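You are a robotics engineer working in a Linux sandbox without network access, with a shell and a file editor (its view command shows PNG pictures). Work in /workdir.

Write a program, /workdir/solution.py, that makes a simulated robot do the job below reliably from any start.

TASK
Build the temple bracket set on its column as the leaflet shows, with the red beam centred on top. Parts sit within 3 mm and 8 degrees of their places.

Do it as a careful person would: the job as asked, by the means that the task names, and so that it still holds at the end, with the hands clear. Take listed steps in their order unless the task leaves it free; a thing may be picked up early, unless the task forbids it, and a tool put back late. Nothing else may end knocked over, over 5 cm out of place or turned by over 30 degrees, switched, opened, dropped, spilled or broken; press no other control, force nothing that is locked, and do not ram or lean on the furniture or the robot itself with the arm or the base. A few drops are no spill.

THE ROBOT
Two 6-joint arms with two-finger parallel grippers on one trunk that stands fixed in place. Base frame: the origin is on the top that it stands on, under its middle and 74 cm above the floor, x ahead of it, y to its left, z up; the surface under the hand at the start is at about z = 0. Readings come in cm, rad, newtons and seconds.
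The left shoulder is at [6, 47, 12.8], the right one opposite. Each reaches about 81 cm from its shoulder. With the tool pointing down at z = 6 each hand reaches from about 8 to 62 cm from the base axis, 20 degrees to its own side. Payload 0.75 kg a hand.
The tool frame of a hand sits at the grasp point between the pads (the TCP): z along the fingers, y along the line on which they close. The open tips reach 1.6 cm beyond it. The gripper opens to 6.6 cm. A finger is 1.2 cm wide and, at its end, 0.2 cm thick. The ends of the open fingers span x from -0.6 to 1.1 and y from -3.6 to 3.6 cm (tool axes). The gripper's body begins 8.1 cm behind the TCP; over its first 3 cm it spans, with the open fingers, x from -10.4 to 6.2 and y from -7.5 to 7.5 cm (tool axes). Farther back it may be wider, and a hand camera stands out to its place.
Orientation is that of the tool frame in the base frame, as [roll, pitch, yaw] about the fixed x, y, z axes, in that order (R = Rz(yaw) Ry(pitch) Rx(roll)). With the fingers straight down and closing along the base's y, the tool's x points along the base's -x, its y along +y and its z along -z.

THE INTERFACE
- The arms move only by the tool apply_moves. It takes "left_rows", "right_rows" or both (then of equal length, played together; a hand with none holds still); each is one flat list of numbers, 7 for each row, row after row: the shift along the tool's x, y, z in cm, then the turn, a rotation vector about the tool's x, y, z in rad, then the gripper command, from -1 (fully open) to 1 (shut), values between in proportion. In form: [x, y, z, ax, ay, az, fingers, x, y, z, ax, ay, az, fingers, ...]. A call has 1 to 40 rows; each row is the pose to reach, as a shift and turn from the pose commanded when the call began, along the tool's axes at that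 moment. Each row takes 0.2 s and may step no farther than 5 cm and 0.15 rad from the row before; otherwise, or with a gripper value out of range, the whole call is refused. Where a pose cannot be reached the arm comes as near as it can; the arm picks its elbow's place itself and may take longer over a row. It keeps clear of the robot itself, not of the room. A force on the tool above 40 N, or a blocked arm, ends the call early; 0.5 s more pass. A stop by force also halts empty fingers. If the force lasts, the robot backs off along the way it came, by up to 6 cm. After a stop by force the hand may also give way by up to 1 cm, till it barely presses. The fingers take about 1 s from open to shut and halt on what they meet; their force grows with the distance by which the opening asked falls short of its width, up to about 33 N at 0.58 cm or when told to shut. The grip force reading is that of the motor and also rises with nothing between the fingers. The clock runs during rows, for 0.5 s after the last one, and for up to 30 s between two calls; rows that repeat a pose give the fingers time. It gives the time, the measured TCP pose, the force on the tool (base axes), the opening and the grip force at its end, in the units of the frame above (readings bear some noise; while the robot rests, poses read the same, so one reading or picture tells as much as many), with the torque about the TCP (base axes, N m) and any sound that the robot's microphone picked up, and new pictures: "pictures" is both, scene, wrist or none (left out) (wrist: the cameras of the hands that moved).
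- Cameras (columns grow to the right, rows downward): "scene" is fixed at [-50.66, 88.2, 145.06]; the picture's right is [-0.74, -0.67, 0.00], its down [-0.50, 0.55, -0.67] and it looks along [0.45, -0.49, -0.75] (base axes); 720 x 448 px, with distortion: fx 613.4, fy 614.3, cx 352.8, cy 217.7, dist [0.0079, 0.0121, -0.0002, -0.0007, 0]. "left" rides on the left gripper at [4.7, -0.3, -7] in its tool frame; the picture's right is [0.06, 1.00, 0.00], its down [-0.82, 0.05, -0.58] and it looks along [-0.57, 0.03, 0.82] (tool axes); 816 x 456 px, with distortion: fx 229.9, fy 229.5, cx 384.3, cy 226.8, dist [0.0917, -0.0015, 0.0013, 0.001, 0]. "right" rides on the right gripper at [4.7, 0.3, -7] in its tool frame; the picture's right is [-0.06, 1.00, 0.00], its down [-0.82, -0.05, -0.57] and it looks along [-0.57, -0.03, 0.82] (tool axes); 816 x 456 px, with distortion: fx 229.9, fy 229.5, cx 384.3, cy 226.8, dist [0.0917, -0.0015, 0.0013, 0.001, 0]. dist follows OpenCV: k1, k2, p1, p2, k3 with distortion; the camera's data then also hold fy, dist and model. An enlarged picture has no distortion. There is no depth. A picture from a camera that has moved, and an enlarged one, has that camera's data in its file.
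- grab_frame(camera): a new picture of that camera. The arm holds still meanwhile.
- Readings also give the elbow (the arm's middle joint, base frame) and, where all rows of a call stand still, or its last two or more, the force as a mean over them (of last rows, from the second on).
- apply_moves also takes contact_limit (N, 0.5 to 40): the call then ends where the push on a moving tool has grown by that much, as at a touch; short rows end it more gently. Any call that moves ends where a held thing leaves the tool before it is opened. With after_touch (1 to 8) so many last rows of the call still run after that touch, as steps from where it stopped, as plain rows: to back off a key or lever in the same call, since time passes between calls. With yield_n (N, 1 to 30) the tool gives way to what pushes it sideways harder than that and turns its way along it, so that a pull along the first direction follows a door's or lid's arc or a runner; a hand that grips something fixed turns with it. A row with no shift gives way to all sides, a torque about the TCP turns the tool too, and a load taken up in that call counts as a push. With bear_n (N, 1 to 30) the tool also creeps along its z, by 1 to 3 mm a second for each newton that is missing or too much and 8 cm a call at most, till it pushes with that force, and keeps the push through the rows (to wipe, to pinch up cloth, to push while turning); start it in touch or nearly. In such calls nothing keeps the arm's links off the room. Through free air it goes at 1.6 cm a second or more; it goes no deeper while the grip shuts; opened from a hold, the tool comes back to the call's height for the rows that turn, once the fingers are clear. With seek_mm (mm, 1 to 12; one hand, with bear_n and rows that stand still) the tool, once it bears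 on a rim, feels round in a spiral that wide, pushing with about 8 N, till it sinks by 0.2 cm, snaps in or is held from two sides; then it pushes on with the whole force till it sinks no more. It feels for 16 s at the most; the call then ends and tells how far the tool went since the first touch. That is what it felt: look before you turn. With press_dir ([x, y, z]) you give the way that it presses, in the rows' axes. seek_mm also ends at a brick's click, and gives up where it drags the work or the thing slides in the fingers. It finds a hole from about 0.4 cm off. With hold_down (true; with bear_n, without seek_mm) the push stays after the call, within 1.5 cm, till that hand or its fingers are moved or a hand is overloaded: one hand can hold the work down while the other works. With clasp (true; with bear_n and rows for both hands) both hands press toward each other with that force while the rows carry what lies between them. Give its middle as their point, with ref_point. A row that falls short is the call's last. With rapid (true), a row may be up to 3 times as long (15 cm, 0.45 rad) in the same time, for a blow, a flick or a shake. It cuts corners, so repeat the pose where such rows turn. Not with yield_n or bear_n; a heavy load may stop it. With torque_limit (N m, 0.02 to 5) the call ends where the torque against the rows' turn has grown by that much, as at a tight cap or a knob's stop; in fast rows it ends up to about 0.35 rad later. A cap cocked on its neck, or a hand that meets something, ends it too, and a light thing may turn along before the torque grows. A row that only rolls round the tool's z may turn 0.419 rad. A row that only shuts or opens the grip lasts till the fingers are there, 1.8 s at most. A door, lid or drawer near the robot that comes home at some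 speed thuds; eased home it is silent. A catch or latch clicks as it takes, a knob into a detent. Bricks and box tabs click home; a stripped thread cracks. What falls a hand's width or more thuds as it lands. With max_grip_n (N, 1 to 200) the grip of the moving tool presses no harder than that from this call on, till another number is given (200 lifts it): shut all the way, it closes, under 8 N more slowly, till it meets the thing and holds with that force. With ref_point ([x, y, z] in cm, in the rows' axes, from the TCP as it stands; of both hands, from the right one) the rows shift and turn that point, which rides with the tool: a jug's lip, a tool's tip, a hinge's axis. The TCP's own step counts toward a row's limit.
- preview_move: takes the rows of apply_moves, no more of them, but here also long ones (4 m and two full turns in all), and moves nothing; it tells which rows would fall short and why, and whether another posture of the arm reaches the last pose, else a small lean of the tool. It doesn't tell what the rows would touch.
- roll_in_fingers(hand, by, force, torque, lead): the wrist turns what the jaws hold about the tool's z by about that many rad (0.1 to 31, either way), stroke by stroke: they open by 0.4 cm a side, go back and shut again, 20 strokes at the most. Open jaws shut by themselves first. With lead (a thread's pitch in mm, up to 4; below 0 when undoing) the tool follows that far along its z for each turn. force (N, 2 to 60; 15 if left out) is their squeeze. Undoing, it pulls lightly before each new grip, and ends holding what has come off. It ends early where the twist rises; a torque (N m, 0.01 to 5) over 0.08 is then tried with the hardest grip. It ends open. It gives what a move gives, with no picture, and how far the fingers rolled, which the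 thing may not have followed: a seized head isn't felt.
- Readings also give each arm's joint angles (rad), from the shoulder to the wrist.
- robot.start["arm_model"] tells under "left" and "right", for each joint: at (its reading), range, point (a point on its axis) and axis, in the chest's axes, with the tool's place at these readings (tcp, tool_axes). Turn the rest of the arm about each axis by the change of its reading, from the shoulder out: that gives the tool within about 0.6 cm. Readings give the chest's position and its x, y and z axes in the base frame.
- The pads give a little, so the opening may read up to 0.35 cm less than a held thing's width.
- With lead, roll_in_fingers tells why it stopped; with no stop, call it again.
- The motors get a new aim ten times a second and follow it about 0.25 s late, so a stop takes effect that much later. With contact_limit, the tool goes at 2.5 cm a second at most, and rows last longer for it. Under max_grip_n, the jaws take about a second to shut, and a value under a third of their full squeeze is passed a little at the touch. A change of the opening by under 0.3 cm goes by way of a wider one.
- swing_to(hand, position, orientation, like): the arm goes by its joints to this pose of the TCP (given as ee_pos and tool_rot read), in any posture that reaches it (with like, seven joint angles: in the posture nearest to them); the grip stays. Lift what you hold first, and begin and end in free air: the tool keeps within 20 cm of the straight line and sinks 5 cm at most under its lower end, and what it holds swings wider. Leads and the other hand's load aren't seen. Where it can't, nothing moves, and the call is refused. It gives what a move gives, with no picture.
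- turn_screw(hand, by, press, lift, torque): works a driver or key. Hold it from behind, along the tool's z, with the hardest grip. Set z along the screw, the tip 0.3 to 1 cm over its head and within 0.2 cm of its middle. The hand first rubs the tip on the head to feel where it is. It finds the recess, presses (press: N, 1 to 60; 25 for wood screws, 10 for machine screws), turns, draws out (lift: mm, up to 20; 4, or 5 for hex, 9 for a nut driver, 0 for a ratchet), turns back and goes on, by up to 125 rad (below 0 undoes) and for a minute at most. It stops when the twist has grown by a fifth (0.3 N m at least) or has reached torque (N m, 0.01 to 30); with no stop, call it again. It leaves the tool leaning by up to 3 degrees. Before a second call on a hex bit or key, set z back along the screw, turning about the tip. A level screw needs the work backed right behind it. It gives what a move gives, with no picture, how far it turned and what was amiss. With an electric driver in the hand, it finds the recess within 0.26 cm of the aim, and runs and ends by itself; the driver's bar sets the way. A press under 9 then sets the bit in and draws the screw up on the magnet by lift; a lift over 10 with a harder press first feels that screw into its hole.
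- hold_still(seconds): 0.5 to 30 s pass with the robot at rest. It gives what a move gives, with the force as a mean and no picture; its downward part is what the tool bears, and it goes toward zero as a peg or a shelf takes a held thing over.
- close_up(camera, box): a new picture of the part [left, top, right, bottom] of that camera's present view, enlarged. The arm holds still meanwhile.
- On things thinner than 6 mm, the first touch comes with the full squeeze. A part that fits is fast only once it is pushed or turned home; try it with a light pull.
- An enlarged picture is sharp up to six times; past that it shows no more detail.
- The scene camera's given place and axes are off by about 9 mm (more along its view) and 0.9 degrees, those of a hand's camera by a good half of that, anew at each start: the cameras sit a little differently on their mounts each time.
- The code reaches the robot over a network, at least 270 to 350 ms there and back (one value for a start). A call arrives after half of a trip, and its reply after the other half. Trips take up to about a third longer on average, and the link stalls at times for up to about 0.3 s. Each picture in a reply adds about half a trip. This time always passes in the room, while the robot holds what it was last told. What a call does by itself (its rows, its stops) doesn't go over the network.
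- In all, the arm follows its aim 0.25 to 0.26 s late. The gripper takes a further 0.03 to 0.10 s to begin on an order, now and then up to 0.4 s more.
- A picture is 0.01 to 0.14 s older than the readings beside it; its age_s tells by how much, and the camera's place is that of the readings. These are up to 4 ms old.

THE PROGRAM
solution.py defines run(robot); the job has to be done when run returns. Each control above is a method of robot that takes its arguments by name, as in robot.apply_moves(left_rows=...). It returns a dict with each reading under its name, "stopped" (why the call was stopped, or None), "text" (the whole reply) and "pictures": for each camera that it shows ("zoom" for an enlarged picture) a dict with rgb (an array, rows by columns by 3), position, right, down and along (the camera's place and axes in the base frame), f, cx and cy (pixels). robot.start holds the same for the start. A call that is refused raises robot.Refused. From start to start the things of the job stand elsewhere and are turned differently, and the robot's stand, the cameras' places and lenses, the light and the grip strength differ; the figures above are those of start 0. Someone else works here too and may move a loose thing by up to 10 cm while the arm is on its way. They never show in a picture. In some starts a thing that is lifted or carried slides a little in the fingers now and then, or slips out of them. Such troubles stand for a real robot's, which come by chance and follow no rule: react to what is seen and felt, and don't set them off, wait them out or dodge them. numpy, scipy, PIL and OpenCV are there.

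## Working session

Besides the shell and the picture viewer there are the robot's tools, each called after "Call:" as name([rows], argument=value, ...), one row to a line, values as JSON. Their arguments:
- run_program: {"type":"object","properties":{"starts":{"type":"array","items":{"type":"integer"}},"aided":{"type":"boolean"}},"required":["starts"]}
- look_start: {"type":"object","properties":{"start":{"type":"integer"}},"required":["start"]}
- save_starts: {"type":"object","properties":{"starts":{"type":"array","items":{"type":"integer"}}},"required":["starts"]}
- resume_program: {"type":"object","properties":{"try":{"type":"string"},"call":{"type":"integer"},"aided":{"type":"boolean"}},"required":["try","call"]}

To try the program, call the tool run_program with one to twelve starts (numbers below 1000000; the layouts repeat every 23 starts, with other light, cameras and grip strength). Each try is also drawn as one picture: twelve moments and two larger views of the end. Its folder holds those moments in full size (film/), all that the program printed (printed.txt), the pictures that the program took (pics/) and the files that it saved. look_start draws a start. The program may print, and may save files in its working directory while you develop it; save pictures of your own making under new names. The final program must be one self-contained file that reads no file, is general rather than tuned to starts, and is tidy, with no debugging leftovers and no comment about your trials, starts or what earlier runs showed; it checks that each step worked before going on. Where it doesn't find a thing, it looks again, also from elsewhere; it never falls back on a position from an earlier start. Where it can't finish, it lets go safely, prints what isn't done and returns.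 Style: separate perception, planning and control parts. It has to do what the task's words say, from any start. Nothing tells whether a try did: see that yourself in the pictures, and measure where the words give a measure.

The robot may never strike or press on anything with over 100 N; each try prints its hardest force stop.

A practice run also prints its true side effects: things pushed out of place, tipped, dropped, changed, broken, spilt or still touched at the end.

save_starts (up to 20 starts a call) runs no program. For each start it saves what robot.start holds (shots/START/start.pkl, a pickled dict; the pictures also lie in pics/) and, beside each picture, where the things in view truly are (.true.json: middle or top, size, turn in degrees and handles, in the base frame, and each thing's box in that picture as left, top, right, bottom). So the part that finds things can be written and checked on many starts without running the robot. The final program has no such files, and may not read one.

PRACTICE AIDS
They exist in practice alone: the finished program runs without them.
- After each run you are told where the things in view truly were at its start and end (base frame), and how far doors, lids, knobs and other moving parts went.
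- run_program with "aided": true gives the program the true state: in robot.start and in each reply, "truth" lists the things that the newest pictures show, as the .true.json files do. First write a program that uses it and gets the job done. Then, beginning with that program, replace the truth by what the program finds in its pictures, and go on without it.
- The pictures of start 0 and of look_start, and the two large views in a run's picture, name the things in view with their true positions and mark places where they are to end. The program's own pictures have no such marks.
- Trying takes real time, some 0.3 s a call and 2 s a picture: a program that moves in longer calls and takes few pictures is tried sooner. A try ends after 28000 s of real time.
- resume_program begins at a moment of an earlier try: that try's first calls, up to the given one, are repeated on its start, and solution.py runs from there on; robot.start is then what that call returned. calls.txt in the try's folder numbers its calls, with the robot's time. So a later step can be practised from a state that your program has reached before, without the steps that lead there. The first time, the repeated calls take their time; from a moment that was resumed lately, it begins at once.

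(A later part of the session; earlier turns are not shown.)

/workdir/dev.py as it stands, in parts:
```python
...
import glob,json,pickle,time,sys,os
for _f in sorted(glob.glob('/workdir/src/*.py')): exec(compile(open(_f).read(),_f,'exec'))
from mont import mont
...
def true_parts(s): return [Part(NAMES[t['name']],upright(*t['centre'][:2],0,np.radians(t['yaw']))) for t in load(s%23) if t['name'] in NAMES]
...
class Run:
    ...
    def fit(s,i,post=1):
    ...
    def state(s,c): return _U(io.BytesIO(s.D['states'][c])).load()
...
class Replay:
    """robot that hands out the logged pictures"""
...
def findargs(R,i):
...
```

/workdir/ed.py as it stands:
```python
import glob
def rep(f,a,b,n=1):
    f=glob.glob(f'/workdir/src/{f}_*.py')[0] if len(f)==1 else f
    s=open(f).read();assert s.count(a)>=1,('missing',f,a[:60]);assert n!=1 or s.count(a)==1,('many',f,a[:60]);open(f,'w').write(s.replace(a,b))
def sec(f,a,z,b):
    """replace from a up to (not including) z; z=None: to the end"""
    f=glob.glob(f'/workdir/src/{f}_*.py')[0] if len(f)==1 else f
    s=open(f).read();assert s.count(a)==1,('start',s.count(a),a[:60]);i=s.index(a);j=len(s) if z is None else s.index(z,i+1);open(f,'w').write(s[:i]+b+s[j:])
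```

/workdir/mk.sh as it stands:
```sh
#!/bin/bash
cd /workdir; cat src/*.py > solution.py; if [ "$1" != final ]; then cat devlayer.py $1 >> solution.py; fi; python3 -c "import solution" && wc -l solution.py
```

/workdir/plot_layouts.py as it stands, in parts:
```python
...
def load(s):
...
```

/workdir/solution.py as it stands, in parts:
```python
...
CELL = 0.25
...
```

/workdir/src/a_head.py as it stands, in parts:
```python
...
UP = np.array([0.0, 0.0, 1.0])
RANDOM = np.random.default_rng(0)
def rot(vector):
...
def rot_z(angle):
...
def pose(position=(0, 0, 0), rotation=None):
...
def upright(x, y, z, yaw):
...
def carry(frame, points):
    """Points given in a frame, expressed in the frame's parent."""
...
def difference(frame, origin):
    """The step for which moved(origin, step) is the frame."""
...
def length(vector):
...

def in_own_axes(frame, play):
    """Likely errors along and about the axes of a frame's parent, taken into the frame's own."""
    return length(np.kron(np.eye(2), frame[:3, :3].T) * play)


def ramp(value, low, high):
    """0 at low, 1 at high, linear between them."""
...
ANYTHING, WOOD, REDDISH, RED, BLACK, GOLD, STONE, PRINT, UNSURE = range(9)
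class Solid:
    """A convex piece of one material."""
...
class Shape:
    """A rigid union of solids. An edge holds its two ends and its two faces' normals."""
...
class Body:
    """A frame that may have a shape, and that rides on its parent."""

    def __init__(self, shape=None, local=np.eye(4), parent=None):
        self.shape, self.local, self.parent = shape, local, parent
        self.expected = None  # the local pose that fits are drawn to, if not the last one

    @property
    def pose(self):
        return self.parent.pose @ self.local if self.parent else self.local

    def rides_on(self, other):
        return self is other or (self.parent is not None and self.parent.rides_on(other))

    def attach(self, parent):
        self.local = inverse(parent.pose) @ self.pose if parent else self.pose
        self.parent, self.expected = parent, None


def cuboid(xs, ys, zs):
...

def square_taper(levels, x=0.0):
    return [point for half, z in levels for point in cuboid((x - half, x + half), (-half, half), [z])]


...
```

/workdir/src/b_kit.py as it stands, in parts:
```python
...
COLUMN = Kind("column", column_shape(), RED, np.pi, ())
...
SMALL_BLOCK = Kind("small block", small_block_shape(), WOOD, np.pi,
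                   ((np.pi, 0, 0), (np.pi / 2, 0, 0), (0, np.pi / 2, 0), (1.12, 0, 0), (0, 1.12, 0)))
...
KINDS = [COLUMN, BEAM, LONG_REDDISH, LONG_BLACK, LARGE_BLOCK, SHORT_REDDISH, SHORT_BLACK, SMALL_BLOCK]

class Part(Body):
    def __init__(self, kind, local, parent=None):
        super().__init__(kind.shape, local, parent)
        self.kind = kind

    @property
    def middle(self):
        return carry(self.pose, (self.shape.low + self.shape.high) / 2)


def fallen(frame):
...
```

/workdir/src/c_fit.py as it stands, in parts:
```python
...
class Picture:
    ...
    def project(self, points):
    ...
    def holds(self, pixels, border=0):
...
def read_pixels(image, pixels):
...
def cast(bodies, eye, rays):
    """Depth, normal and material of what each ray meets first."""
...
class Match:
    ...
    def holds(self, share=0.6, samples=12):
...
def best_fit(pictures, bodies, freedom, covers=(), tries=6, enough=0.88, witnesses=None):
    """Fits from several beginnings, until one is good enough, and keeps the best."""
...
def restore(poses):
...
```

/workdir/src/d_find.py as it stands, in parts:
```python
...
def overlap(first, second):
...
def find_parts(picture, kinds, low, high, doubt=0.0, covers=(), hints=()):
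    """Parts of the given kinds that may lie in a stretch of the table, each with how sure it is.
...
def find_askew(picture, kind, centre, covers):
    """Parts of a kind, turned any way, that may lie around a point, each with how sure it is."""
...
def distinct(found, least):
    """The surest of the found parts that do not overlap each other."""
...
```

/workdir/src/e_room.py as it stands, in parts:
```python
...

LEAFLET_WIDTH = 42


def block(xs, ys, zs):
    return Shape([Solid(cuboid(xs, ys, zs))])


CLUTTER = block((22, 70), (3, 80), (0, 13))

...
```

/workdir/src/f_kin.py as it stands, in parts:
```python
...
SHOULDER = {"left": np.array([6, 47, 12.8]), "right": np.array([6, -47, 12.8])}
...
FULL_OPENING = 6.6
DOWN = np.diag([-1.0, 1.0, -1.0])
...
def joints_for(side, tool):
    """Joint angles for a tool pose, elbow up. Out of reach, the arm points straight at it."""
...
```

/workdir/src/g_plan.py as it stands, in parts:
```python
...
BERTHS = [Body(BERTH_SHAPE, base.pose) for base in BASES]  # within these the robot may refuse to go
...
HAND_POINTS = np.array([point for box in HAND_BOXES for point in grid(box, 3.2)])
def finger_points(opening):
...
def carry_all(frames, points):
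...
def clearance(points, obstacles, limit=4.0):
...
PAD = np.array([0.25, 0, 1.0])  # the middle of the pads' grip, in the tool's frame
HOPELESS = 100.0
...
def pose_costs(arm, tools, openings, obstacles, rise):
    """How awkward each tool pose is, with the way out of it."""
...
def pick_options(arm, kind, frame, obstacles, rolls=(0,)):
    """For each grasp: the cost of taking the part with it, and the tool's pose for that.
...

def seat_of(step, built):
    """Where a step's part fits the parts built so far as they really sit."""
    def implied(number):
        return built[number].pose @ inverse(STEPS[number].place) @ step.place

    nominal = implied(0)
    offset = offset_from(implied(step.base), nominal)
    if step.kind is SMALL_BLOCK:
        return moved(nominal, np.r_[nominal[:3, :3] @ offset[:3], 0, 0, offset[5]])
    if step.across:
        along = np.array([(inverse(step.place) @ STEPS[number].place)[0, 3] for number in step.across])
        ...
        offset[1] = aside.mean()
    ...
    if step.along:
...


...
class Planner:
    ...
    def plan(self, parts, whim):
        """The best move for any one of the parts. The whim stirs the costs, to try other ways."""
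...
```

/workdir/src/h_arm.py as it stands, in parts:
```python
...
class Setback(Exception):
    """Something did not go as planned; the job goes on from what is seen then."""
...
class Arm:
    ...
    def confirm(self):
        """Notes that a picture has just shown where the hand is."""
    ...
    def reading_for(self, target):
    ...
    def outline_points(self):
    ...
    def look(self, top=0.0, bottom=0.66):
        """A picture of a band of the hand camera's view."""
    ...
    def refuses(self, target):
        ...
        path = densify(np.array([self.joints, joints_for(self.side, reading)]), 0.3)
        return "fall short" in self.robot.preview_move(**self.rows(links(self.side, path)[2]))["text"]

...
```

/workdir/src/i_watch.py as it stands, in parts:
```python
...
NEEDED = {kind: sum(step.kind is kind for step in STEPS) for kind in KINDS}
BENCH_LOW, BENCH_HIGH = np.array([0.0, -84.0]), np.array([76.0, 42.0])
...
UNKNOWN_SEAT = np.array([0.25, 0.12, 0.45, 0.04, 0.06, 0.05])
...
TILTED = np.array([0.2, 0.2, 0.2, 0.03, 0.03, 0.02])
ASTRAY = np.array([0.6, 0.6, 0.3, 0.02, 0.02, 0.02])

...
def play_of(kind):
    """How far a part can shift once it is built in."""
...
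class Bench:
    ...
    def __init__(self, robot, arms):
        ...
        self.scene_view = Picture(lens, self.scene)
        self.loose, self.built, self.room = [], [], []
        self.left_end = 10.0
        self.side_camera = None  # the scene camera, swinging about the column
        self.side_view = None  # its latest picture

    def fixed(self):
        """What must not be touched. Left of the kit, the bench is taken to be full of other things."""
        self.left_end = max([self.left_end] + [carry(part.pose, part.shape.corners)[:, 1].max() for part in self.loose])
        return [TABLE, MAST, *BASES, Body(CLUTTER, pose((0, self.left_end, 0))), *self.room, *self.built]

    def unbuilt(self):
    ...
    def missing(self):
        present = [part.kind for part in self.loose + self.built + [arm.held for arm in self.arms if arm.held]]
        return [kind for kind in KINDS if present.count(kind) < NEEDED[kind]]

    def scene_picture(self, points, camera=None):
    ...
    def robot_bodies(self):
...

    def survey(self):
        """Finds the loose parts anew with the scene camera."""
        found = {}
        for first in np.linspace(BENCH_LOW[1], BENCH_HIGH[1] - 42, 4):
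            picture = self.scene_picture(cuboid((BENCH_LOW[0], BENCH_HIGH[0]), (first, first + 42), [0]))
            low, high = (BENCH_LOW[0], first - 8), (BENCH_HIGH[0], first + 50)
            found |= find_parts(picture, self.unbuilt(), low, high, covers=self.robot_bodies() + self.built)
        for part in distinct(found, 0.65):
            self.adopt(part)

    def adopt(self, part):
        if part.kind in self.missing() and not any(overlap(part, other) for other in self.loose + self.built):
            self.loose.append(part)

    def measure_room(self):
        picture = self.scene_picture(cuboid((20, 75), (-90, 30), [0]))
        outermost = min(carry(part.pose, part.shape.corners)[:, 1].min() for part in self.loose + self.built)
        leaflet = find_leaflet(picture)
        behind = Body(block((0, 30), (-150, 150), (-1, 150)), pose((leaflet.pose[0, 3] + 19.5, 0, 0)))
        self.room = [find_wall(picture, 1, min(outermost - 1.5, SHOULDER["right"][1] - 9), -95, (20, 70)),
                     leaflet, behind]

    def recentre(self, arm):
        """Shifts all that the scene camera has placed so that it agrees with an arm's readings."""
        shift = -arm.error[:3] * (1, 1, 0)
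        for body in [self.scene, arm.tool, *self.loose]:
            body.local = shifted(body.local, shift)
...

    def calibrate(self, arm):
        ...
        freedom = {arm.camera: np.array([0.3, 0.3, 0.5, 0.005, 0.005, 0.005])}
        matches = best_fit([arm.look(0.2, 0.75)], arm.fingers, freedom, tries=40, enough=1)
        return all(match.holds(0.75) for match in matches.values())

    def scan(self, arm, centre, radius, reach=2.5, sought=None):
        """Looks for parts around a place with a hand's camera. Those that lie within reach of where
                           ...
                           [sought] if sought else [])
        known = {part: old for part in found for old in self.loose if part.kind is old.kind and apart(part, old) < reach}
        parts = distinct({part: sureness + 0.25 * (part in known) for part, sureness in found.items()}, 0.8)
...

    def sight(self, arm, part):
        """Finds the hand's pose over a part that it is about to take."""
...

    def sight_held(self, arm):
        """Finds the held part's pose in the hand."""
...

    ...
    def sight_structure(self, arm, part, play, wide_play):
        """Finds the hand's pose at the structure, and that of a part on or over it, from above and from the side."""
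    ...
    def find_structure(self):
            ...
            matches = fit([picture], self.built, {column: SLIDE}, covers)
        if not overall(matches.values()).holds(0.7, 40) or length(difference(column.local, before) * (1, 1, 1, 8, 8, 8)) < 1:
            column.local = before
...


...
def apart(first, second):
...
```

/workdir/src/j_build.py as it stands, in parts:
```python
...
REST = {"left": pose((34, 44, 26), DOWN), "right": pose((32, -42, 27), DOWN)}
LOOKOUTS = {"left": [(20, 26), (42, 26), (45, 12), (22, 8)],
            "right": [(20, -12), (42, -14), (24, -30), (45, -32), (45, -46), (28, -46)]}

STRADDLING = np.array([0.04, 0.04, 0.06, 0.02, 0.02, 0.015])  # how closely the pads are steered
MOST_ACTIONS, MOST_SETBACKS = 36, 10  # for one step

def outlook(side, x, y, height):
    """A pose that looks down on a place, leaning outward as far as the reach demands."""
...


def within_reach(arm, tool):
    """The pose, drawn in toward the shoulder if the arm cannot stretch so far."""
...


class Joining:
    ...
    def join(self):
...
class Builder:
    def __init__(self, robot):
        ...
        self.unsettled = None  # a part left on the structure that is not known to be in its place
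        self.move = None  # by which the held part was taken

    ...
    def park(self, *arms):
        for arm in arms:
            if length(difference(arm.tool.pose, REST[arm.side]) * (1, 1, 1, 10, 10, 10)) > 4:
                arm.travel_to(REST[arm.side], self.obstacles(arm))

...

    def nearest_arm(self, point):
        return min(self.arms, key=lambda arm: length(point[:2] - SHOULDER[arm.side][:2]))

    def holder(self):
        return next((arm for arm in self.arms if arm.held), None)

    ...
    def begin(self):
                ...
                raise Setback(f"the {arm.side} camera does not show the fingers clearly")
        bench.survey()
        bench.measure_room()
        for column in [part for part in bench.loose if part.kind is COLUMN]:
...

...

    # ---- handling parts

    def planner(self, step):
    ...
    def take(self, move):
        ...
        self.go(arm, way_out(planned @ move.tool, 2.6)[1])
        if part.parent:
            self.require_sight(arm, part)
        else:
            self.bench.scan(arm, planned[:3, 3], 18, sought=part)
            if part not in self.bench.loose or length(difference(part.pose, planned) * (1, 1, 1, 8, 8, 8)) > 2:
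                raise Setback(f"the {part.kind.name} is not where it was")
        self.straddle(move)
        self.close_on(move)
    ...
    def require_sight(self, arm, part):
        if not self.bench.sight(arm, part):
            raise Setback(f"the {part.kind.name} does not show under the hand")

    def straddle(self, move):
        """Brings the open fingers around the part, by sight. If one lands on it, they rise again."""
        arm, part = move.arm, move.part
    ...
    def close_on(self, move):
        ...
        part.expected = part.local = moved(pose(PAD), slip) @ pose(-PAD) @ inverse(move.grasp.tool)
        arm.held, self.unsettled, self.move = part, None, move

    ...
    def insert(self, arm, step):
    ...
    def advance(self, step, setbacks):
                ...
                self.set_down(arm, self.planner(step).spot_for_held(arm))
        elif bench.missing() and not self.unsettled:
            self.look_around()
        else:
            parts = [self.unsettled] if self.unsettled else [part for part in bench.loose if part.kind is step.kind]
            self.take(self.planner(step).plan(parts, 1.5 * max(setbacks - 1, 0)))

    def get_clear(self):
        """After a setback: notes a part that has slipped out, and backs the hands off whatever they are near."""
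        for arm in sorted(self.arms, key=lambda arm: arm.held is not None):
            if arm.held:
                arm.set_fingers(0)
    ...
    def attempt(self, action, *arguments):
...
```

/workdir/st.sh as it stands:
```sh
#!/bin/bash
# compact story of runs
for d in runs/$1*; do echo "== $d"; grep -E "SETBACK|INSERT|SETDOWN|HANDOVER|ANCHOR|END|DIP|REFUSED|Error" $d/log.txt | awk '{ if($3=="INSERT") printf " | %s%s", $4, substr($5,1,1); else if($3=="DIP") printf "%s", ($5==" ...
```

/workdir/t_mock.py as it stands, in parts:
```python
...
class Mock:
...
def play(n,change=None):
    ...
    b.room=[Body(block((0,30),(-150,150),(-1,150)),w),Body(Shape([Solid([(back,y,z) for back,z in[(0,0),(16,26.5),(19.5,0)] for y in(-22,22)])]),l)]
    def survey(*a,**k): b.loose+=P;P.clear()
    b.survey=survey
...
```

```bash
cd /workdir; cat > /tmp/e.py <<'E'
import sys;sys.path.insert(0,'/workdir')
from ed import *
rep('b','''class Part(Body):
    def __init__''','''class Part(Body):
    askew = False  # whether it leans on other things, so that the table tells nothing of its pose

    def __init__''')
rep('i','''        self.loose, self.built, self.room = [], [], []
''','''        self.loose, self.built, self.room = [], [], []
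        self.glimpsed = {}  # parts that may be there, each with how sure it is
''')
rep('i','''        return [kind for kind in KINDS if present.count(kind) < NEEDED[kind]]
''','''        return [kind for kind in KINDS for _ in range(present.count(kind), NEEDED[kind])]

    def vacant(self, part):
        """Whether a part could lie there: on the bench, short of its cluttered end, and not in another one."""
        on_bench = (BENCH_LOW - 3 < part.middle[:2]).all() and (part.middle[:2] < BENCH_HIGH - 5).all()
        return on_bench and not any(overlap(part, other) for other in self.loose + self.built)

    def suspects(self):
        """Glimpses that may be missing parts, the likeliest first."""
        missing = self.missing()
        return distinct({part: sureness for part, sureness in self.glimpsed.items()
                         if part.kind in missing and self.vacant(part)}, 0.18)
''')
sec('i','    def survey(','    def recentre','''    def survey(self):
        """Finds loose parts with the scene camera."""
        self.glimpsed = {}
        covers = self.robot_bodies() + self.built + self.room[:1]
        for first in np.linspace(BENCH_LOW[1], BENCH_HIGH[1] - 42, 4):
            picture = self.scene_picture(cuboid((BENCH_LOW[0], BENCH_HIGH[0]), (first, first + 42), [0]))
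            low, high = (BENCH_LOW[0] - 4, first - 8), (BENCH_HIGH[0], first + 50)
            self.glimpsed |= find_parts(picture, self.unbuilt(), low, high, covers=covers)
        for part in distinct(self.glimpsed, 0.65):
            self.adopt(part)

    def adopt(self, part):
        if part.kind in self.missing() and self.vacant(part):
            self.loose.append(part)

    def measure_room(self):
        """Finds the leaflet, the wall behind it and the wall to the right."""
        picture = self.scene_picture(cuboid((20, 75), (-90, 30), [0]))
        leaflet = find_leaflet(picture)
        nearest = min([SHOULDER["right"][1] - 9] + [part.corners[:, 1].min() - 1.5 for part in self.loose])
        self.room = [leaflet, Body(WALL, pose((leaflet.pose[0, 3] + LEAFLET_DEPTH, 0, 0))), find_wall(picture, nearest)]

''')
rep('i','[carry(part.pose, part.shape.corners)[:, 1].max() for','[part.corners[:, 1].max() for')
rep('b','''    @property
    def middle(self):''','''    @property
    def corners(self):
        return carry(self.pose, self.shape.corners)

    @property
    def middle(self):''')
rep('i','for body in [self.scene, arm.tool, *self.loose]:','for body in {self.scene, arm.tool, *self.loose, *self.glimpsed}:')
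rep('i','''        matches = best_fit([arm.look(0.2, 0.75)], arm.fingers, freedom, tries=40, enough=1)
''','''        matches = best_fit([arm.look(0.2, 0.75)], arm.fingers, freedom, tries=250, enough=1)
''')
rep('i','''        known = {part: old for part in found''','''        self.glimpsed |= {Part(part.kind, part.pose): sureness for part, sureness in found.items()}
        known = {part: old for part in found''')
sec('i','    def sight(self','    def sight_held','''    def rummage(self, arm, kind, centre):
        """Looks around a point for a part that leans on others or lies on top of them."""
        picture, known = arm.look(), self.built + self.loose
        best_fit([picture], known, {arm.tool: np.maximum(arm.doubt, TILTED)}, arm.fingers)
        for part in distinct(find_askew(picture, kind, centre, arm.fingers + known), 0.85):
            part.askew = True
            self.adopt(part)

    def sight(self, arm, part):
        """Finds the hand's pose over a part that it is about to take."""
        if part.rides_on(self.built[0]):
            return self.sight_structure(arm, part, play_of(part.kind), UNKNOWN_SEAT)
        others = [other for other in self.loose if other is not part and apart(other, part) < 14]
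        picture, covers = arm.look(), self.robot_bodies() + self.built
        freedom = {arm.tool: np.maximum(arm.doubt, TILTED / 2) * (2 if part.parent else 1), part: ASKEW * part.askew}
        before = {node: node.local for node in freedom}
        for widening in (1, 2):
            best_fit([picture], [part], {node: sigma * widening for node, sigma in freedom.items()}, covers, 8)
            if fit([picture], [part], {node: sigma / 2 for node, sigma in freedom.items()}, covers + others)[part].holds():
                arm.confirm()
                return True
            restore(before)
        return False

''')
rep('i','ASTRAY = ','ASKEW = np.array([0.4, 0.4, 0.4, 0.15, 0.1, 0.1])\nASTRAY = ')
sec('e','LEAFLET_WIDTH = 42','# =====' if 0 else None,'''LEAFLET_WIDTH, LEAFLET_DEPTH = 42, 19.5
WALL = block((0, 30), (-150, 150), (-1, 150))
CLUTTER = block((22, 70), (3, 80), (0, 13))


def line_contrast(picture, heading, levels, along, most_slant):
    """For lines on the table at several levels along a heading, and at several slants
    (in degrees): the step in colour over each line, at each point along it."""
    slants = np.radians(np.arange(-most_slant, most_slant + 0.1, 0.5))
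    image = np.log(cv2.GaussianBlur(picture.rgb, (0, 0), 0.8) + 10)
    steps = []
    for slant in slants:
        level = levels[:, None] + np.tan(slant) * (along - along.mean())
        points = np.stack(np.broadcast_arrays(level, along, 0.0), -1)
        beyond, before = (picture.project((points + (shift, 0, 0)) @ rot_z(heading).T) for shift in (0.5, -0.5))
        steps.append((read_pixels(image, beyond) - read_pixels(image, before)) * picture.holds(beyond)[..., None])
    return slants, np.array(steps)


def find_wall(picture, nearest):
    """The wall to the right. If none shows, it is taken to be as near as it may be."""
    levels, along = np.arange(-nearest, 95, CELL), np.arange(20, 70)
    slants, steps = line_contrast(picture, -np.pi / 2, levels, along, 2.5)
    scores = np.quantile(length(median_filter(steps, (1, 1, 11, 1))), 0.4, axis=-1)
    best = scores.max(0)
    clear = (best == maximum_filter1d(best, 13)) & (best > max(0.6 * best.max(), 0.06))
    first = np.argmax(clear)
    slant = slants[scores[:, first].argmax()] * clear.any()
    return Body(WALL, upright(along.mean(), -levels[first], 0, -np.pi / 2 - slant))


def find_leaflet(picture):
    """The leaflet's stand, from the bright edge at its foot."""
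    levels, along = np.arange(44, 66, CELL), np.arange(-70, 40)
    slants, steps = line_contrast(picture, 0, levels, along, 7)
    scores = uniform_filter1d(np.clip(steps.min(-1), 0, 0.7), LEAFLET_WIDTH, mode="constant")
    slant, level, middle = np.unravel_index(scores.argmax(), scores.shape)
    x = levels[level] + np.tan(slants[slant]) * (along[middle] - along.mean())
    half = LEAFLET_WIDTH / 2 + 1
    stand = [(back, y, z) for back, z in [(0, 0), (16, 26.5), (LEAFLET_DEPTH, 0)] for y in (-half, half)]
    return Body(Shape([Solid(stand, PRINT)]), upright(x, along[middle] - 0.5, 0, -slants[slant]))


''')
rep('a','''def square_taper(''','''def block(xs, ys, zs):
    return Shape([Solid(cuboid(xs, ys, zs))])


def square_taper(''')
rep('g','''def seat_of(''','''def viewpoint(arms, point, obstacles, covers):
    """An arm, and a pose from which its camera sees a point past the covers."""
    options = []
    spots = point + np.array(cuboid((-1.5, 1.5), (-1.5, 1.5), [0.5]))
    for arm in arms:
        heading = np.arctan2(*(point - SHOULDER[arm.side])[1::-1])
        whims = RANDOM.normal(size=(500, 4)) * np.linspace(0, 1.6, 500)[:, None]
        tools = [pose(point, rot_z(heading) @ rot([0.3 * aside, 0.5 * outward, 0]) @ rot_z(spin) @ DOWN)
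                 @ pose((2, 0, min(4 * nearer - 17, -9))) for aside, outward, spin, nearer in whims]
        costs = (whims ** 2).sum(1) + pose_costs(arm, tools, [FULL_OPENING] * len(tools), obstacles, 0)
        costs += 50 * ramp(clearance(carry_all(tools, arm.outline_points()), obstacles, 7.0).min(1), 7, 0) ** 2
        for index in np.argsort(costs)[:150]:
            eye = carry(tools[index], arm.camera.local[:3, 3])
            options.append((costs[index] + 20 * np.mean(cast(covers, eye, spots - eye)[0] < 1), arm, tools[index]))
    return min(options, key=lambda option: option[0])


def seat_of(''')
sec('j','LOOKOUTS = ','STRADDLING','''LOOKOUTS = [np.array([x, y, 2.5]) for y in (24, 4, -16, -36, -58) for x in (20, 42)]

''')
sec('j','def outlook(','def within_reach','')
sec('j','    def nearest_arm(','    def holder','')
sec('j','        bench.survey()\n        bench.measure_room()','    # ---- handling parts','''        bench.loose.clear()
        bench.measure_room()
        bench.survey()
        for column in [part for part in bench.loose if part.kind is COLUMN]:
            if (arm := self.look_at(column.middle)) and bench.scan(arm, column.middle, 20, 7):
                bench.recentre(arm)
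        bench.measure_room()
        self.search(COLUMN)
        bench.measure_room()
        bench.built = [part for part in bench.loose if part.kind is COLUMN]
        bench.loose.remove(*bench.built)

    def look_at(self, point):
        """Turns a hand's camera on a point, if one can get there, and gives its arm."""
        cost, arm, tool = viewpoint(self.arms, point, self.bench.fixed() + self.bench.loose, self.bench.built)
        if cost < HOPELESS and self.attempt(self.go, arm, tool):
            return arm
        return None

    def search(self, wanted):
        """Looks for missing parts with the hands' cameras: where something was glimpsed,
        then on top of the structure, then all over the bench."""
        bench, visited, lookouts = self.bench, [], list(LOOKOUTS)
        while bench.missing() and lookouts:
            suspects = [part for part in bench.suspects() if all(apart(part, other) > 3 for other in visited)]
            if suspects and len(visited) < 6 + len(LOOKOUTS) - len(lookouts):
                visited.append(suspects[0])
                self.look_into(suspects[0])
            elif arm := self.look_at(point := lookouts.pop(0)):
                bench.scan(arm, point, 22)
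        self.sought_in_vain = bench.missing()
        if not any(part.kind is wanted for part in bench.loose):
            raise Setback(f"the {wanted.name} is not to be seen")

    def look_into(self, suspect):
        bench, point = self.bench, suspect.middle + UP
        if arm := self.look_at(point):
            bench.scan(arm, point, 18)
            if bench.built and suspect.kind in bench.missing() and bench.vacant(suspect):
                bench.rummage(arm, suspect.kind, point)

    def look_around(self, step):
        bench = self.bench
        self.park(*self.arms)
        if bench.missing() == self.sought_in_vain:  # one part may have been taken for another
            bench.loose.clear()
        bench.survey()
        on_top = bench.built[0].pose @ pose((step.place[2, 3] + step.entry + 0.5) * UP)
        bench.glimpsed[Part(step.kind, on_top)] = 0.25
        self.search(step.kind)

''')
rep('j','''        self.move = None  # by which''','''        self.sought_in_vain = []  # the kinds that the last search did not find
        self.move = None  # by which''')
rep('j','''        if part.parent:
            self.require_sight(arm, part)
        else:
            self.bench.scan(arm, planned[:3, 3], 18, sought=part)
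            if part not in self.bench.loose or length(difference(part.pose, planned) * (1, 1, 1, 8, 8, 8)) > 2:
                raise Setback(f"the {part.kind.name} is not where it was")
''','''        if part.parent or part.askew:
            self.require_sight(arm, part)
        else:
            self.bench.scan(arm, planned[:3, 3], 18, sought=part)
        if not part.parent and (part not in self.bench.loose or unlikeness(part.pose, planned) > 2):
            raise Setback(f"the {part.kind.name} is not where it was")
''')
rep('j','''        if not self.bench.sight(arm, part):
''','''        if not self.bench.sight(arm, part):
            self.unsettled = None
            if part.askew:
                self.bench.loose.remove(part)
''')
rep('j','''        arm.held, self.unsettled, self.move = part, None, move''','''        arm.held, part.askew, self.unsettled, self.move = part, False, None, move''')
rep('j','''        elif bench.missing() and not self.unsettled:
            self.look_around()
        else:
            parts = [self.unsettled] if self.unsettled else [part for part in bench.loose if part.kind is step.kind]
            self.take(self.planner(step).plan(parts, 1.5 * max(setbacks - 1, 0)))
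''','''        else:
            parts = [self.unsettled] if self.unsettled else [part for part in bench.loose if part.kind is step.kind]
            if self.unsettled or (parts and bench.missing() in ([], self.sought_in_vain)):
                self.take(self.planner(step).plan(parts, 1.5 * max(setbacks - 1, 0)))
            else:
                self.look_around(step)
''')
rep('j','length(difference(arm.tool.pose, REST[arm.side]) * (1, 1, 1, 10, 10, 10)) > 4','unlikeness(arm.tool.pose, REST[arm.side]) > 4')
rep('i','length(difference(column.local, before) * (1, 1, 1, 8, 8, 8)) < 1','unlikeness(column.local, before) < 1')
rep('a','''def in_own_axes(''','''def unlikeness(frame, other):
    """About how far apart a part's points lie in two poses."""
    return length(difference(frame, other) * (1, 1, 1, 8, 8, 8))


def in_own_axes(''')
E
python3 /tmp/e.py; export OMP_NUM_THREADS=1 OPENBLAS_NUM_THREADS=1; ./mk.sh; python3 t_mock.py 0 15; cat t_plan.py; cat > t_susp.py <<'E'
"""replay begin's survey of runs: adopted parts vs truth, and suspects"""
from dev import *
import re
for d in sorted(sum((glob.glob('runs/'+n) for n in sys.argv[1:]),[])):
    R=Run(d[5:]);s=int(re.search(r'start(\d+)',d).group(1));T=true_parts(s)
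    B=R.state(0);b=B.bench;n=findargs(R,0)['picture'].number;cov=findargs(R,0)['covers'];b.robot_bodies=lambda:[c for c in cov if c.shape.solids[0].material!=PRINT]
    for c in cov:
        for so in c.shape.solids:
            if so.material==PRINT and len(so.corners)!=6: so.material=UNSURE
    t=time.time();old=int(d[5:8])<26
    b.robot=Replay(R,n+4 if old else n-1);b.measure_room();b.robot=Replay(R,n);b.survey()
    sh=np.median([min((t_.middle-p.middle for t_ in T if t_.kind is p.kind),key=length) for p in b.loose],0)
    def tag(p): e=min(length((t_.middle-p.middle-sh)[:2]) for t_ in T if t_.kind is p.kind);return e<3.5
    print(d[5:],'wall %.1f'%b.room[2].pose[1,3],'found',len(b.loose),'false',[(p.kind.name,p.middle[:2]) for p in b.loose if not tag(p)],'fallen',sum(fallen(p.pose) for p in b.loose),'miss',[k.name for k in b.missing()],'susp',' '.join('%s%.2f'%('+' if tag(p) else '-',b.glimpsed[p]) for p in b.suspects()),'%.0fs'%(time.time()-t),flush=True)
E
python3 t_susp.py '025_start2*' '024*' >o1.txt & python3 t_susp.py '025_start3*' '017_start1*' >o2.txt; wait; cat o1.txt o2.txt
```

```text
2435 solution.py
0 built 14 calls 316 7s
15 built 14 calls 320 8s
from dev import *
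R=pickle.load(open('rooms.pkl','rb'))
class Fake:
    def __init__(s,n): s.start=pickle.load(open(f'shots/{n}/start.pkl','rb'))
def bg(t): return clearance(carry(t,np.r_[finger_points(6.6),HAND_POINTS]),BERTHS).min()
Arm.refuses=lambda s,t:bg(t)<-1.2
def desc(m):
    g=m.grasp.tool;lean=np.degrees(np.arcsin(g[2,0]));roll=np.degrees(length(difference(m.tool,g)[3:]))
    return '%s%s%.0f'%(m.arm.side[0].upper(),'>' if m.spot is not None else ':',m.cost)+('/%.0f'%lean if abs(lean)>1 else '')+('r%.0f'%roll if roll>1 else '')+('b%.1f'%bg(m.part.pose@m.tool) if bg(m.part.pose@m.tool)<1 else '')+('e' if m.part.kind is SMALL_BLOCK and abs(g[0,1])>.5 else '')
for s in map(int,sys.argv[1:]):
    arms=[Arm(Fake(s),side) for side in SIDES];P=true_parts(s);built=[P[0]];loose=P[1:];assert P[0].kind is COLUMN
    w,b,l=R[s];w=w.copy();w[1,3]=min(w[1,3],-59)
    half=22;stand=Body(Shape([Solid([(back,y,z) for back,z in[(0,0),(16,26.5),(19.5,0)] for y in(-half,half)])]),l)
    fixed=[TABLE,MAST,*BASES,Body(block((0,30),(-150,150),(-1,150)),w),stand,Body(block((0,30),(-150,150),(-1,150)),pose((l[0,3]+19.5,0,0)))]
    fixed.append(Body(CLUTTER,pose((0,max([10]+[carry(p.pose,p.shape.corners)[:,1].max() for p in loose]),0))))
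    o=[];t=time.process_time()
    for step in STEPS[1:]:
        seat=seat_of(step,built)
        for k in range(3):
            m=Planner(arms,fixed+built,loose,step,seat).plan([p for p in loose if p.kind is step.kind],0)
            o.append(desc(m))
            if m.spot is None: break
            m.part.local=m.spot
        loose.remove(m.part);m.part.local=seat;built.append(m.part);o.append('|')
    print(s,'%.0fs'%(time.process_time()-t),' '.join(o),flush=True)
024_start0 wall -61.5 found 9 false [] fallen 0 miss ['long reddish arm', 'long black arm', 'small block', 'small block', 'small block'] susp +0.69 +0.54 +0.44 +0.36 +0.35 -0.30 14s
024_start13 wall -66.8 found 14 false [('small block', array([41.34, 33.97]))] fallen 1 miss [] susp  17s
024_start19 wall -57.8 found 13 false [] fallen 0 miss ['long reddish arm'] susp +0.78 12s
024_start5 wall -57.8 found 13 false [] fallen 0 miss ['small block'] susp +0.44 12s
025_start24 wall -61.5 found 12 false [] fallen 0 miss ['small block', 'small block'] susp +0.35 +0.34 -0.21 12s
025_start25 wall -77.0 found 14 false [] fallen 0 miss [] susp  17s
025_start27 wall -64.8 found 13 false [] fallen 0 miss ['small block'] susp +0.29 19s
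025_start29 wall -61.2 found 12 false [] fallen 0 miss ['small block', 'small block'] susp +0.37 +0.36 14s
017_start10 wall -65.8 found 12 false [] fallen 0 miss ['small block', 'small block'] susp +0.36 +0.35 -0.21 -0.21 13s
017_start13 wall -66.0 found 13 false [] fallen 0 miss ['small block'] susp -0.58 -0.58 -0.43 +0.36 18s
017_start15 wall -56.2 found 12 false [] fallen 0 miss ['short black arm', 'small block'] susp +0.37 -0.31 -0.31 -0.23 13s
017_start19 wall -57.8 found 13 false [] fallen 0 miss ['long reddish arm'] susp +0.73 11s
025_start30 wall -63.0 found 14 false [] fallen 0 miss [] susp  16s
025_start31 wall -62.0 found 10 false [] fallen 0 miss ['long reddish arm', 'short black arm', 'small block', 'small block'] susp +0.60 +0.35 -0.33 -0.29 -0.28 -0.28 -0.22 15s
025_start32 wall -60.5 found 13 false [] fallen 0 miss ['short black arm'] susp +0.59 -0.52 13s
025_start34 wall -59.0 found 14 false [] fallen 0 miss [] susp  17s
025_start35 wall -58.0 found 8 false [] fallen 0 miss ['column', 'long black arm', 'short black arm', 'small block', 'small block', 'small block'] susp -0.60 +0.52 -0.44 +0.38 -0.34 -0.33 -0.22 -0.19 18s
025_start37 wall -57.8 found 12 false [] fallen 0 miss ['large block', 'short black arm'] susp -0.49 -0.28 -0.28 -0.21 -0.18 -0.18 -0.18 15s
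```

```bash
cd /workdir; cat > /tmp/e.py <<'E'
import sys;sys.path.insert(0,'/workdir')
from ed import *
rep('i','''        for part in distinct(self.glimpsed, 0.65):
            self.adopt(part)

    def adopt(self, part):
        if part.kind in self.missing() and self.vacant(part):
''','''        for part in distinct(self.glimpsed, 0.65):
            if not fallen(part.pose):
                self.adopt(part)

    def adopt(self, part):
        may_have_fallen = self.built and part.middle[1] < self.left_end + 4
        if part.kind in self.missing() and self.vacant(part) and (may_have_fallen or not fallen(part.pose)):
''')
rep('j','''        for column in [part for part in bench.loose if part.kind is COLUMN]:
            if (arm := self.look_at(column.middle)) and bench.scan(arm, column.middle, 20, 7):
                bench.recentre(arm)
''','''        for part in sorted(bench.loose, key=lambda part: KINDS.index(part.kind)):
            if (arm := self.look_at(part.middle)) and bench.scan(arm, part.middle, 20, 7):
                bench.recentre(arm)
                break
''')
E
python3 /tmp/e.py; grep -c preview runs/017_start10/calls.txt; grep preview runs/017_start10/calls.txt | head -3 | cut -c1-300; grep -l preview exp/*; ls runs | head -30 | tr '\n' ' '; for d in runs/02[45]* runs/017*; do grep -E "TAKE right sb" $d/log.txt | python3 -c "
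import sys,re,math
for l in sys.stdin:
    x,y=map(float,re.search(r'\[ *(\S+) +(\S+)',l).groups())
    if math.hypot(x-6,y+47)<17.5: print('$d'[5:],round(math.hypot(x-6,y+47),1),l[25:100].strip())" | head -3; done
```

```text
0
exp/prev.py
003_start6 004_start6 004_start7 005_start7 006_start7 007_start0 007_start1 007_start12 007_start2 007_start4 007_start8 008_start13 008_start5 009_start13 009_start2 010_start13 010_start2 011_start13 011_start2 012_start0 012_start13 012_start19 012_start20 012_start3 012_start8 013_start3 014_start3 015_start20 015_start3 015_start8 025_start24 16.5 [ 21.2 -40.6   0. ] cost 7.3 lean 0 roll 0 at [0. 0. 1.] spot None
025_start24 13.8 [ 18.7 -41.6   0. ] cost 20.3 lean 20 roll 0 at [0. 0. 1.] spot None
025_start29 15.2 [ 19.5 -40.    0. ] cost 12.3 lean 20 roll 0 at [0.  0.  1.6] spot None
025_start30 17.0 [ 22.2 -41.7  -0. ] cost 0.1 lean -10 roll 0 at [0.  0.  1.6] spot None
017_start15 13.3 [ 15.1 -37.3  -0. ] cost 10.0 lean 30 roll 0 at [0.  0.  1.6] spot None
017_start3 15.8 [ 21.7 -45.2   0. ] cost 8.8 lean -20 roll 10 at [0.  0.  1.6] spot None
```

```bash
cd /workdir; cat exp/prev.py; ./st.sh 017_start10 | cut -c1-200; grep -l "PREV\|preview" runs/*/log.txt runs/*/printed.txt | head; ls runs/013_start3 runs/014_start3; tail -12 runs/014_start3/log.txt | cut -c1-400
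```

```text
def run(robot):
    out=[];rng=np.random.default_rng(1);shown=0
    for side in SIDES:
        arm=Arm(robot,side);sh=SHOULDER[side]
        arm.travel_to(pose(sh*(1,1,0)+(26,0,18),DOWN),[TABLE])
        n=0
        while n<(500 if side=='right' else 100):
            r=rng.uniform(11,24);a=rng.uniform(-.5,1.3)*(1 if side=='right' else -1)
            t=pose(sh*(1,1,0)+(r*np.cos(a),r*np.sin(a),1.6+8*(rng.random()<.25)),rot_z(rng.uniform(0,6.28))@rot_y(rng.uniform(-.8,.8))@DOWN)@pose(-PAD)
            j=joints_for(side,t)
            if (j<LOWEST).any() or (j>HIGHEST).any(): continue
            ps=links(side,np.linspace(arm.joints,j,5)[1:])[2]
            rows=[float(v) for p in ps for v in (*offset_from(p,arm.command),-1)]
            try: tx=robot.preview_move(**{side+'_rows':rows})['text']
            except robot.Refused as e: tx='REF '+str(e)
            out.append((side,t,j,tx));n+=1
    pickle.dump(out,open('prev.pkl','wb'))
== runs/017_start10
 | 1r | 2r | 3r | 4r | 5r | 6r | 7r | 8r sd | 9r | 10r | 11r
     10    c464 SETBACK the small block cannot be taken
   c465 END cpu 93
runs/013_start3:
calls.txt
film
film.png
log.txt
pics
prev.pkl
printed.txt
solution.py

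runs/014_start3:
calls.txt
film
film.png
log.txt
pics
printed.txt
solution.py
```

```bash
cd /workdir; python3 - <<'E'
from dev import *
import re,collections
D=pickle.load(open('runs/013_start3/prev.pkl','rb'))
print(collections.Counter(re.sub(r'-?[\d.]+','N',tx)[:260] for *_,tx in D).most_common(4))
rows=[]
for side,t,j,tx in D:
    if side!='right': continue
    p=carry(t,PAD)-SHOULDER[side]*(1,1,0)
    if p[2]>3: continue
    r=length(p[:2]);a=np.arctan2(p[1],p[0]);Rl=rot_z(-a)@t[:3,:3]
    rows.append((r,np.degrees(a),np.degrees(np.arcsin(-Rl[0,2])),np.degrees(np.arcsin(Rl[1,2])),np.degrees(np.arctan2(-Rl[0,1],Rl[1,1])),'fall short' not in tx,clearance(carry(t,np.r_[finger_points(6.6),HAND_POINTS]),BERTHS).min()))
rows=np.array(sorted(rows))
print('r azim leanout side spin ok berth')
for x in rows[rows[:,0]<15]:
    if x[5] or (x[0]>13 and x[6]>-2.6): print(np.round(x,1))
E
```

```text
[('every row is in reach', 383), ("right hand would fall short: row N (row N: the arm would meet the robot's body; short by N cm and N rad; no clear posture reaches the last pose from here; it does with the tool turned by [N, N, N] rad about the base axes)", 85), ("right hand would fall short: row N (row N: the arm would meet the robot's body; short by N cm and N rad; no clear posture reaches the last pose from here)", 50), ("right hand would fall short: row N, N (row N: the arm would meet the robot's body; short by N cm and N rad; no clear posture reaches the last pose from here)", 26)]
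r azim leanout side spin ok berth
[12.7 54.5 16.5 -6.9 22.9  1.  -1.7]
[ 12.8 -13.   24.8 -10.7  24.    1.   -1.6]
[ 13.   71.7  40.6  12.8 -18.8   1.   -1.4]
[ 13.1   8.6   9.9  21.2 115.4   0.   -2.4]
[13.1 57.   9.  -4.7 27.4  0.  -1.8]
[  13.1  -22.6   15.9  -16.8 -133.3    0.    -2.2]
[ 13.2 -21.   -8.2  -0.5  -3.5   0.   -2.5]
[13.3 -7.9  4.  26.5 98.9  0.  -2.3]
[ 13.3   7.8   5.9 -30.7  78.6   0.   -2.2]
[ 13.5 -14.7   1.3  -9.3  81.7   0.   -2.4]
[ 13.6  71.8  27.6 -27.1  44.5   1.   -1.9]
[ 13.6  64.4  -3.6 -28.9 -82.7   0.   -2.3]
[  13.7  -14.5   10.5   -4.1 -158.6    1.    -1.1]
[13.7 15.7 33.7 -7.3 12.9  1.  -0.4]
[ 13.8   1.2 -10.8  -9.4 138.9   0.   -2.5]
[ 13.8 -17.4  11.9  15.8 -53.    0.   -2.1]
[ 13.8  33.2  -4.4  -5.9 126.9   0.   -2.4]
[ 13.9  56.4   7.3   9.4 127.7   0.   -2.1]
[  14.    50.9    5.4  -31.8 -100.2    0.    -2.3]
[ 14.   29.9  -5.6 -22.2 104.5   0.   -2.4]
[  14.    46.2    6.9  -10.8 -122.9    0.    -2.1]
[ 14.1  28.   -8.6 -32.3 -74.4   0.   -2.6]
[ 14.2  65.1 -10.2  -3.8 -20.6   0.   -1.8]
[14.2 -6.2 -1.6  2.1 51.3  0.  -2.2]
[  14.2  -19.8    8.7  -12.1 -125.9    0.    -2.1]
[  14.3   -6.6    3.3   -3.9 -130.5    0.    -2.1]
[  14.3   56.9   14.7  -25.6 -120.3    0.    -2.2]
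[14.4 62.5 -5.3 -0.6 -6.6  1.  -1. ]
[ 14.4  42.9   1.4 -34.  -92.4   0.   -2.3]
[  14.5   73.9   21.   -27.6 -127.8    1.    -1.7]
[ 14.6  41.8  -0.2 -20.5  90.5   0.   -2.3]
[ 14.6  48.    0.  -18.1  89.8   0.   -2.4]
[  14.6   38.6    6.4  -18.6 -109.2    0.    -2.2]
[ 14.7 -17.5  31.2  25.4 140.3   1.   -0.9]
[14.7 69.8  0.7 -1.4 61.5  0.  -2.2]
[ 14.8  52.8  25.2  19.7 141.7   0.   -0.8]
[ 14.8  20.5 -11.5 -11.5 -44.8   0.   -1.7]
[ 14.8   4.6   7.1   6.3 138.5   0.   -1.3]
[14.9 56.5  1.5 -2.9 62.6  0.  -2.1]
[ 14.9  27.    4.1 -37.8 -96.7   0.   -2.1]
[  15.    13.4   -2.     2.7 -126.3    0.    -2. ]
[  15.    36.1    7.8  -32.1 -104.4    0.    -1.8]
[ 15.  -26.   35.6 -11.4  18.7   1.    0.5]
```

```bash
cd /workdir; python3 - <<'E'
from dev import *
R=Run('017_start10');B=R.state(max(R.D['states']));b=B.bench;arm=B.arms[1]
print([(p.kind.name,p.pose[:2,3]) for p in b.loose],arm.error,arm.joints)
p=[p for p in b.loose if p.kind is SMALL_BLOCK][0]
obs=b.fixed()+[q for q in b.loose if q is not p]
c,t=pick_options(arm,SMALL_BLOCK,p.pose,obs,(0,-.17,.17,-.34,.34))
bg=lambda t:clearance(carry(t,np.r_[finger_points(4.3),HAND_POINTS]),BERTHS).min()
for i in np.argsort(c)[:8]: print(round(c[i],1),joints_for('right',arm.reading_for(t[i])),round(bg(arm.reading_for(t[i])),1),round(bg(t[i]),1))
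for r,e in arm.errors_seen[::6]:
    if r[2,3]<12: print(r[:3,3],e[:3],np.degrees(e[3:]).round())
print(length(HAND_POINTS[:1]), [ (np.round(q.pose[:2,3],1)) for q in true_parts(10)[:1]], b.built[0].pose[:2,3])
E
```

```text
[('small block', array([ 75.93, -22.63])), ('red beam', array([ 30.74, -54.42]))] [ 0.45  0.4  -0.31 -0.07 -0.01  0.06] [ 0.86  0.37  0.93  0.23  1.78 -1.19]
100.0 [0.33 1.24 0.21 0.   1.84 2.76] 4.0 4.0
100.0 [ 0.3   1.23  0.21  0.14  1.53 -0.4 ] 4.0 4.0
100.1 [0.31 1.23 0.21 0.07 1.69 2.75] 4.0 4.0
100.1 [ 0.32  1.23  0.21  0.07  1.69 -0.39] 4.0 4.0
100.4 [ 0.28  1.24  0.21  0.21  1.37 -0.44] 4.0 4.0
100.4 [ 0.35  1.26  0.21 -0.06  1.99  2.75] 4.0 4.0
100.5 [ 0.33  1.24  0.21  0.    1.84 -0.38] 4.0 4.0
100.5 [0.29 1.23 0.21 0.14 1.53 2.73] 4.0 4.0
[ 37.71 -16.03  11.23] [0.36 0.32 0.18] [-4.  0.  4.]
[15.25  1.78  5.21] [ 0.3   0.43 -0.23] [-3. -2.  5.]
[ 25.03 -11.25   5.28] [0.38 0.49 0.1 ] [-5. -2.  5.]
[ 43.72 -29.36   3.37] [-0.51  0.43 -0.42] [-4.  2.  6.]
[18.79  7.16  5.2 ] [ 0.04  0.41 -0.15] [-3. -2.  3.]
[12.96] [array([ 38.3, -16.5])] [ 38.08 -15.77]
```

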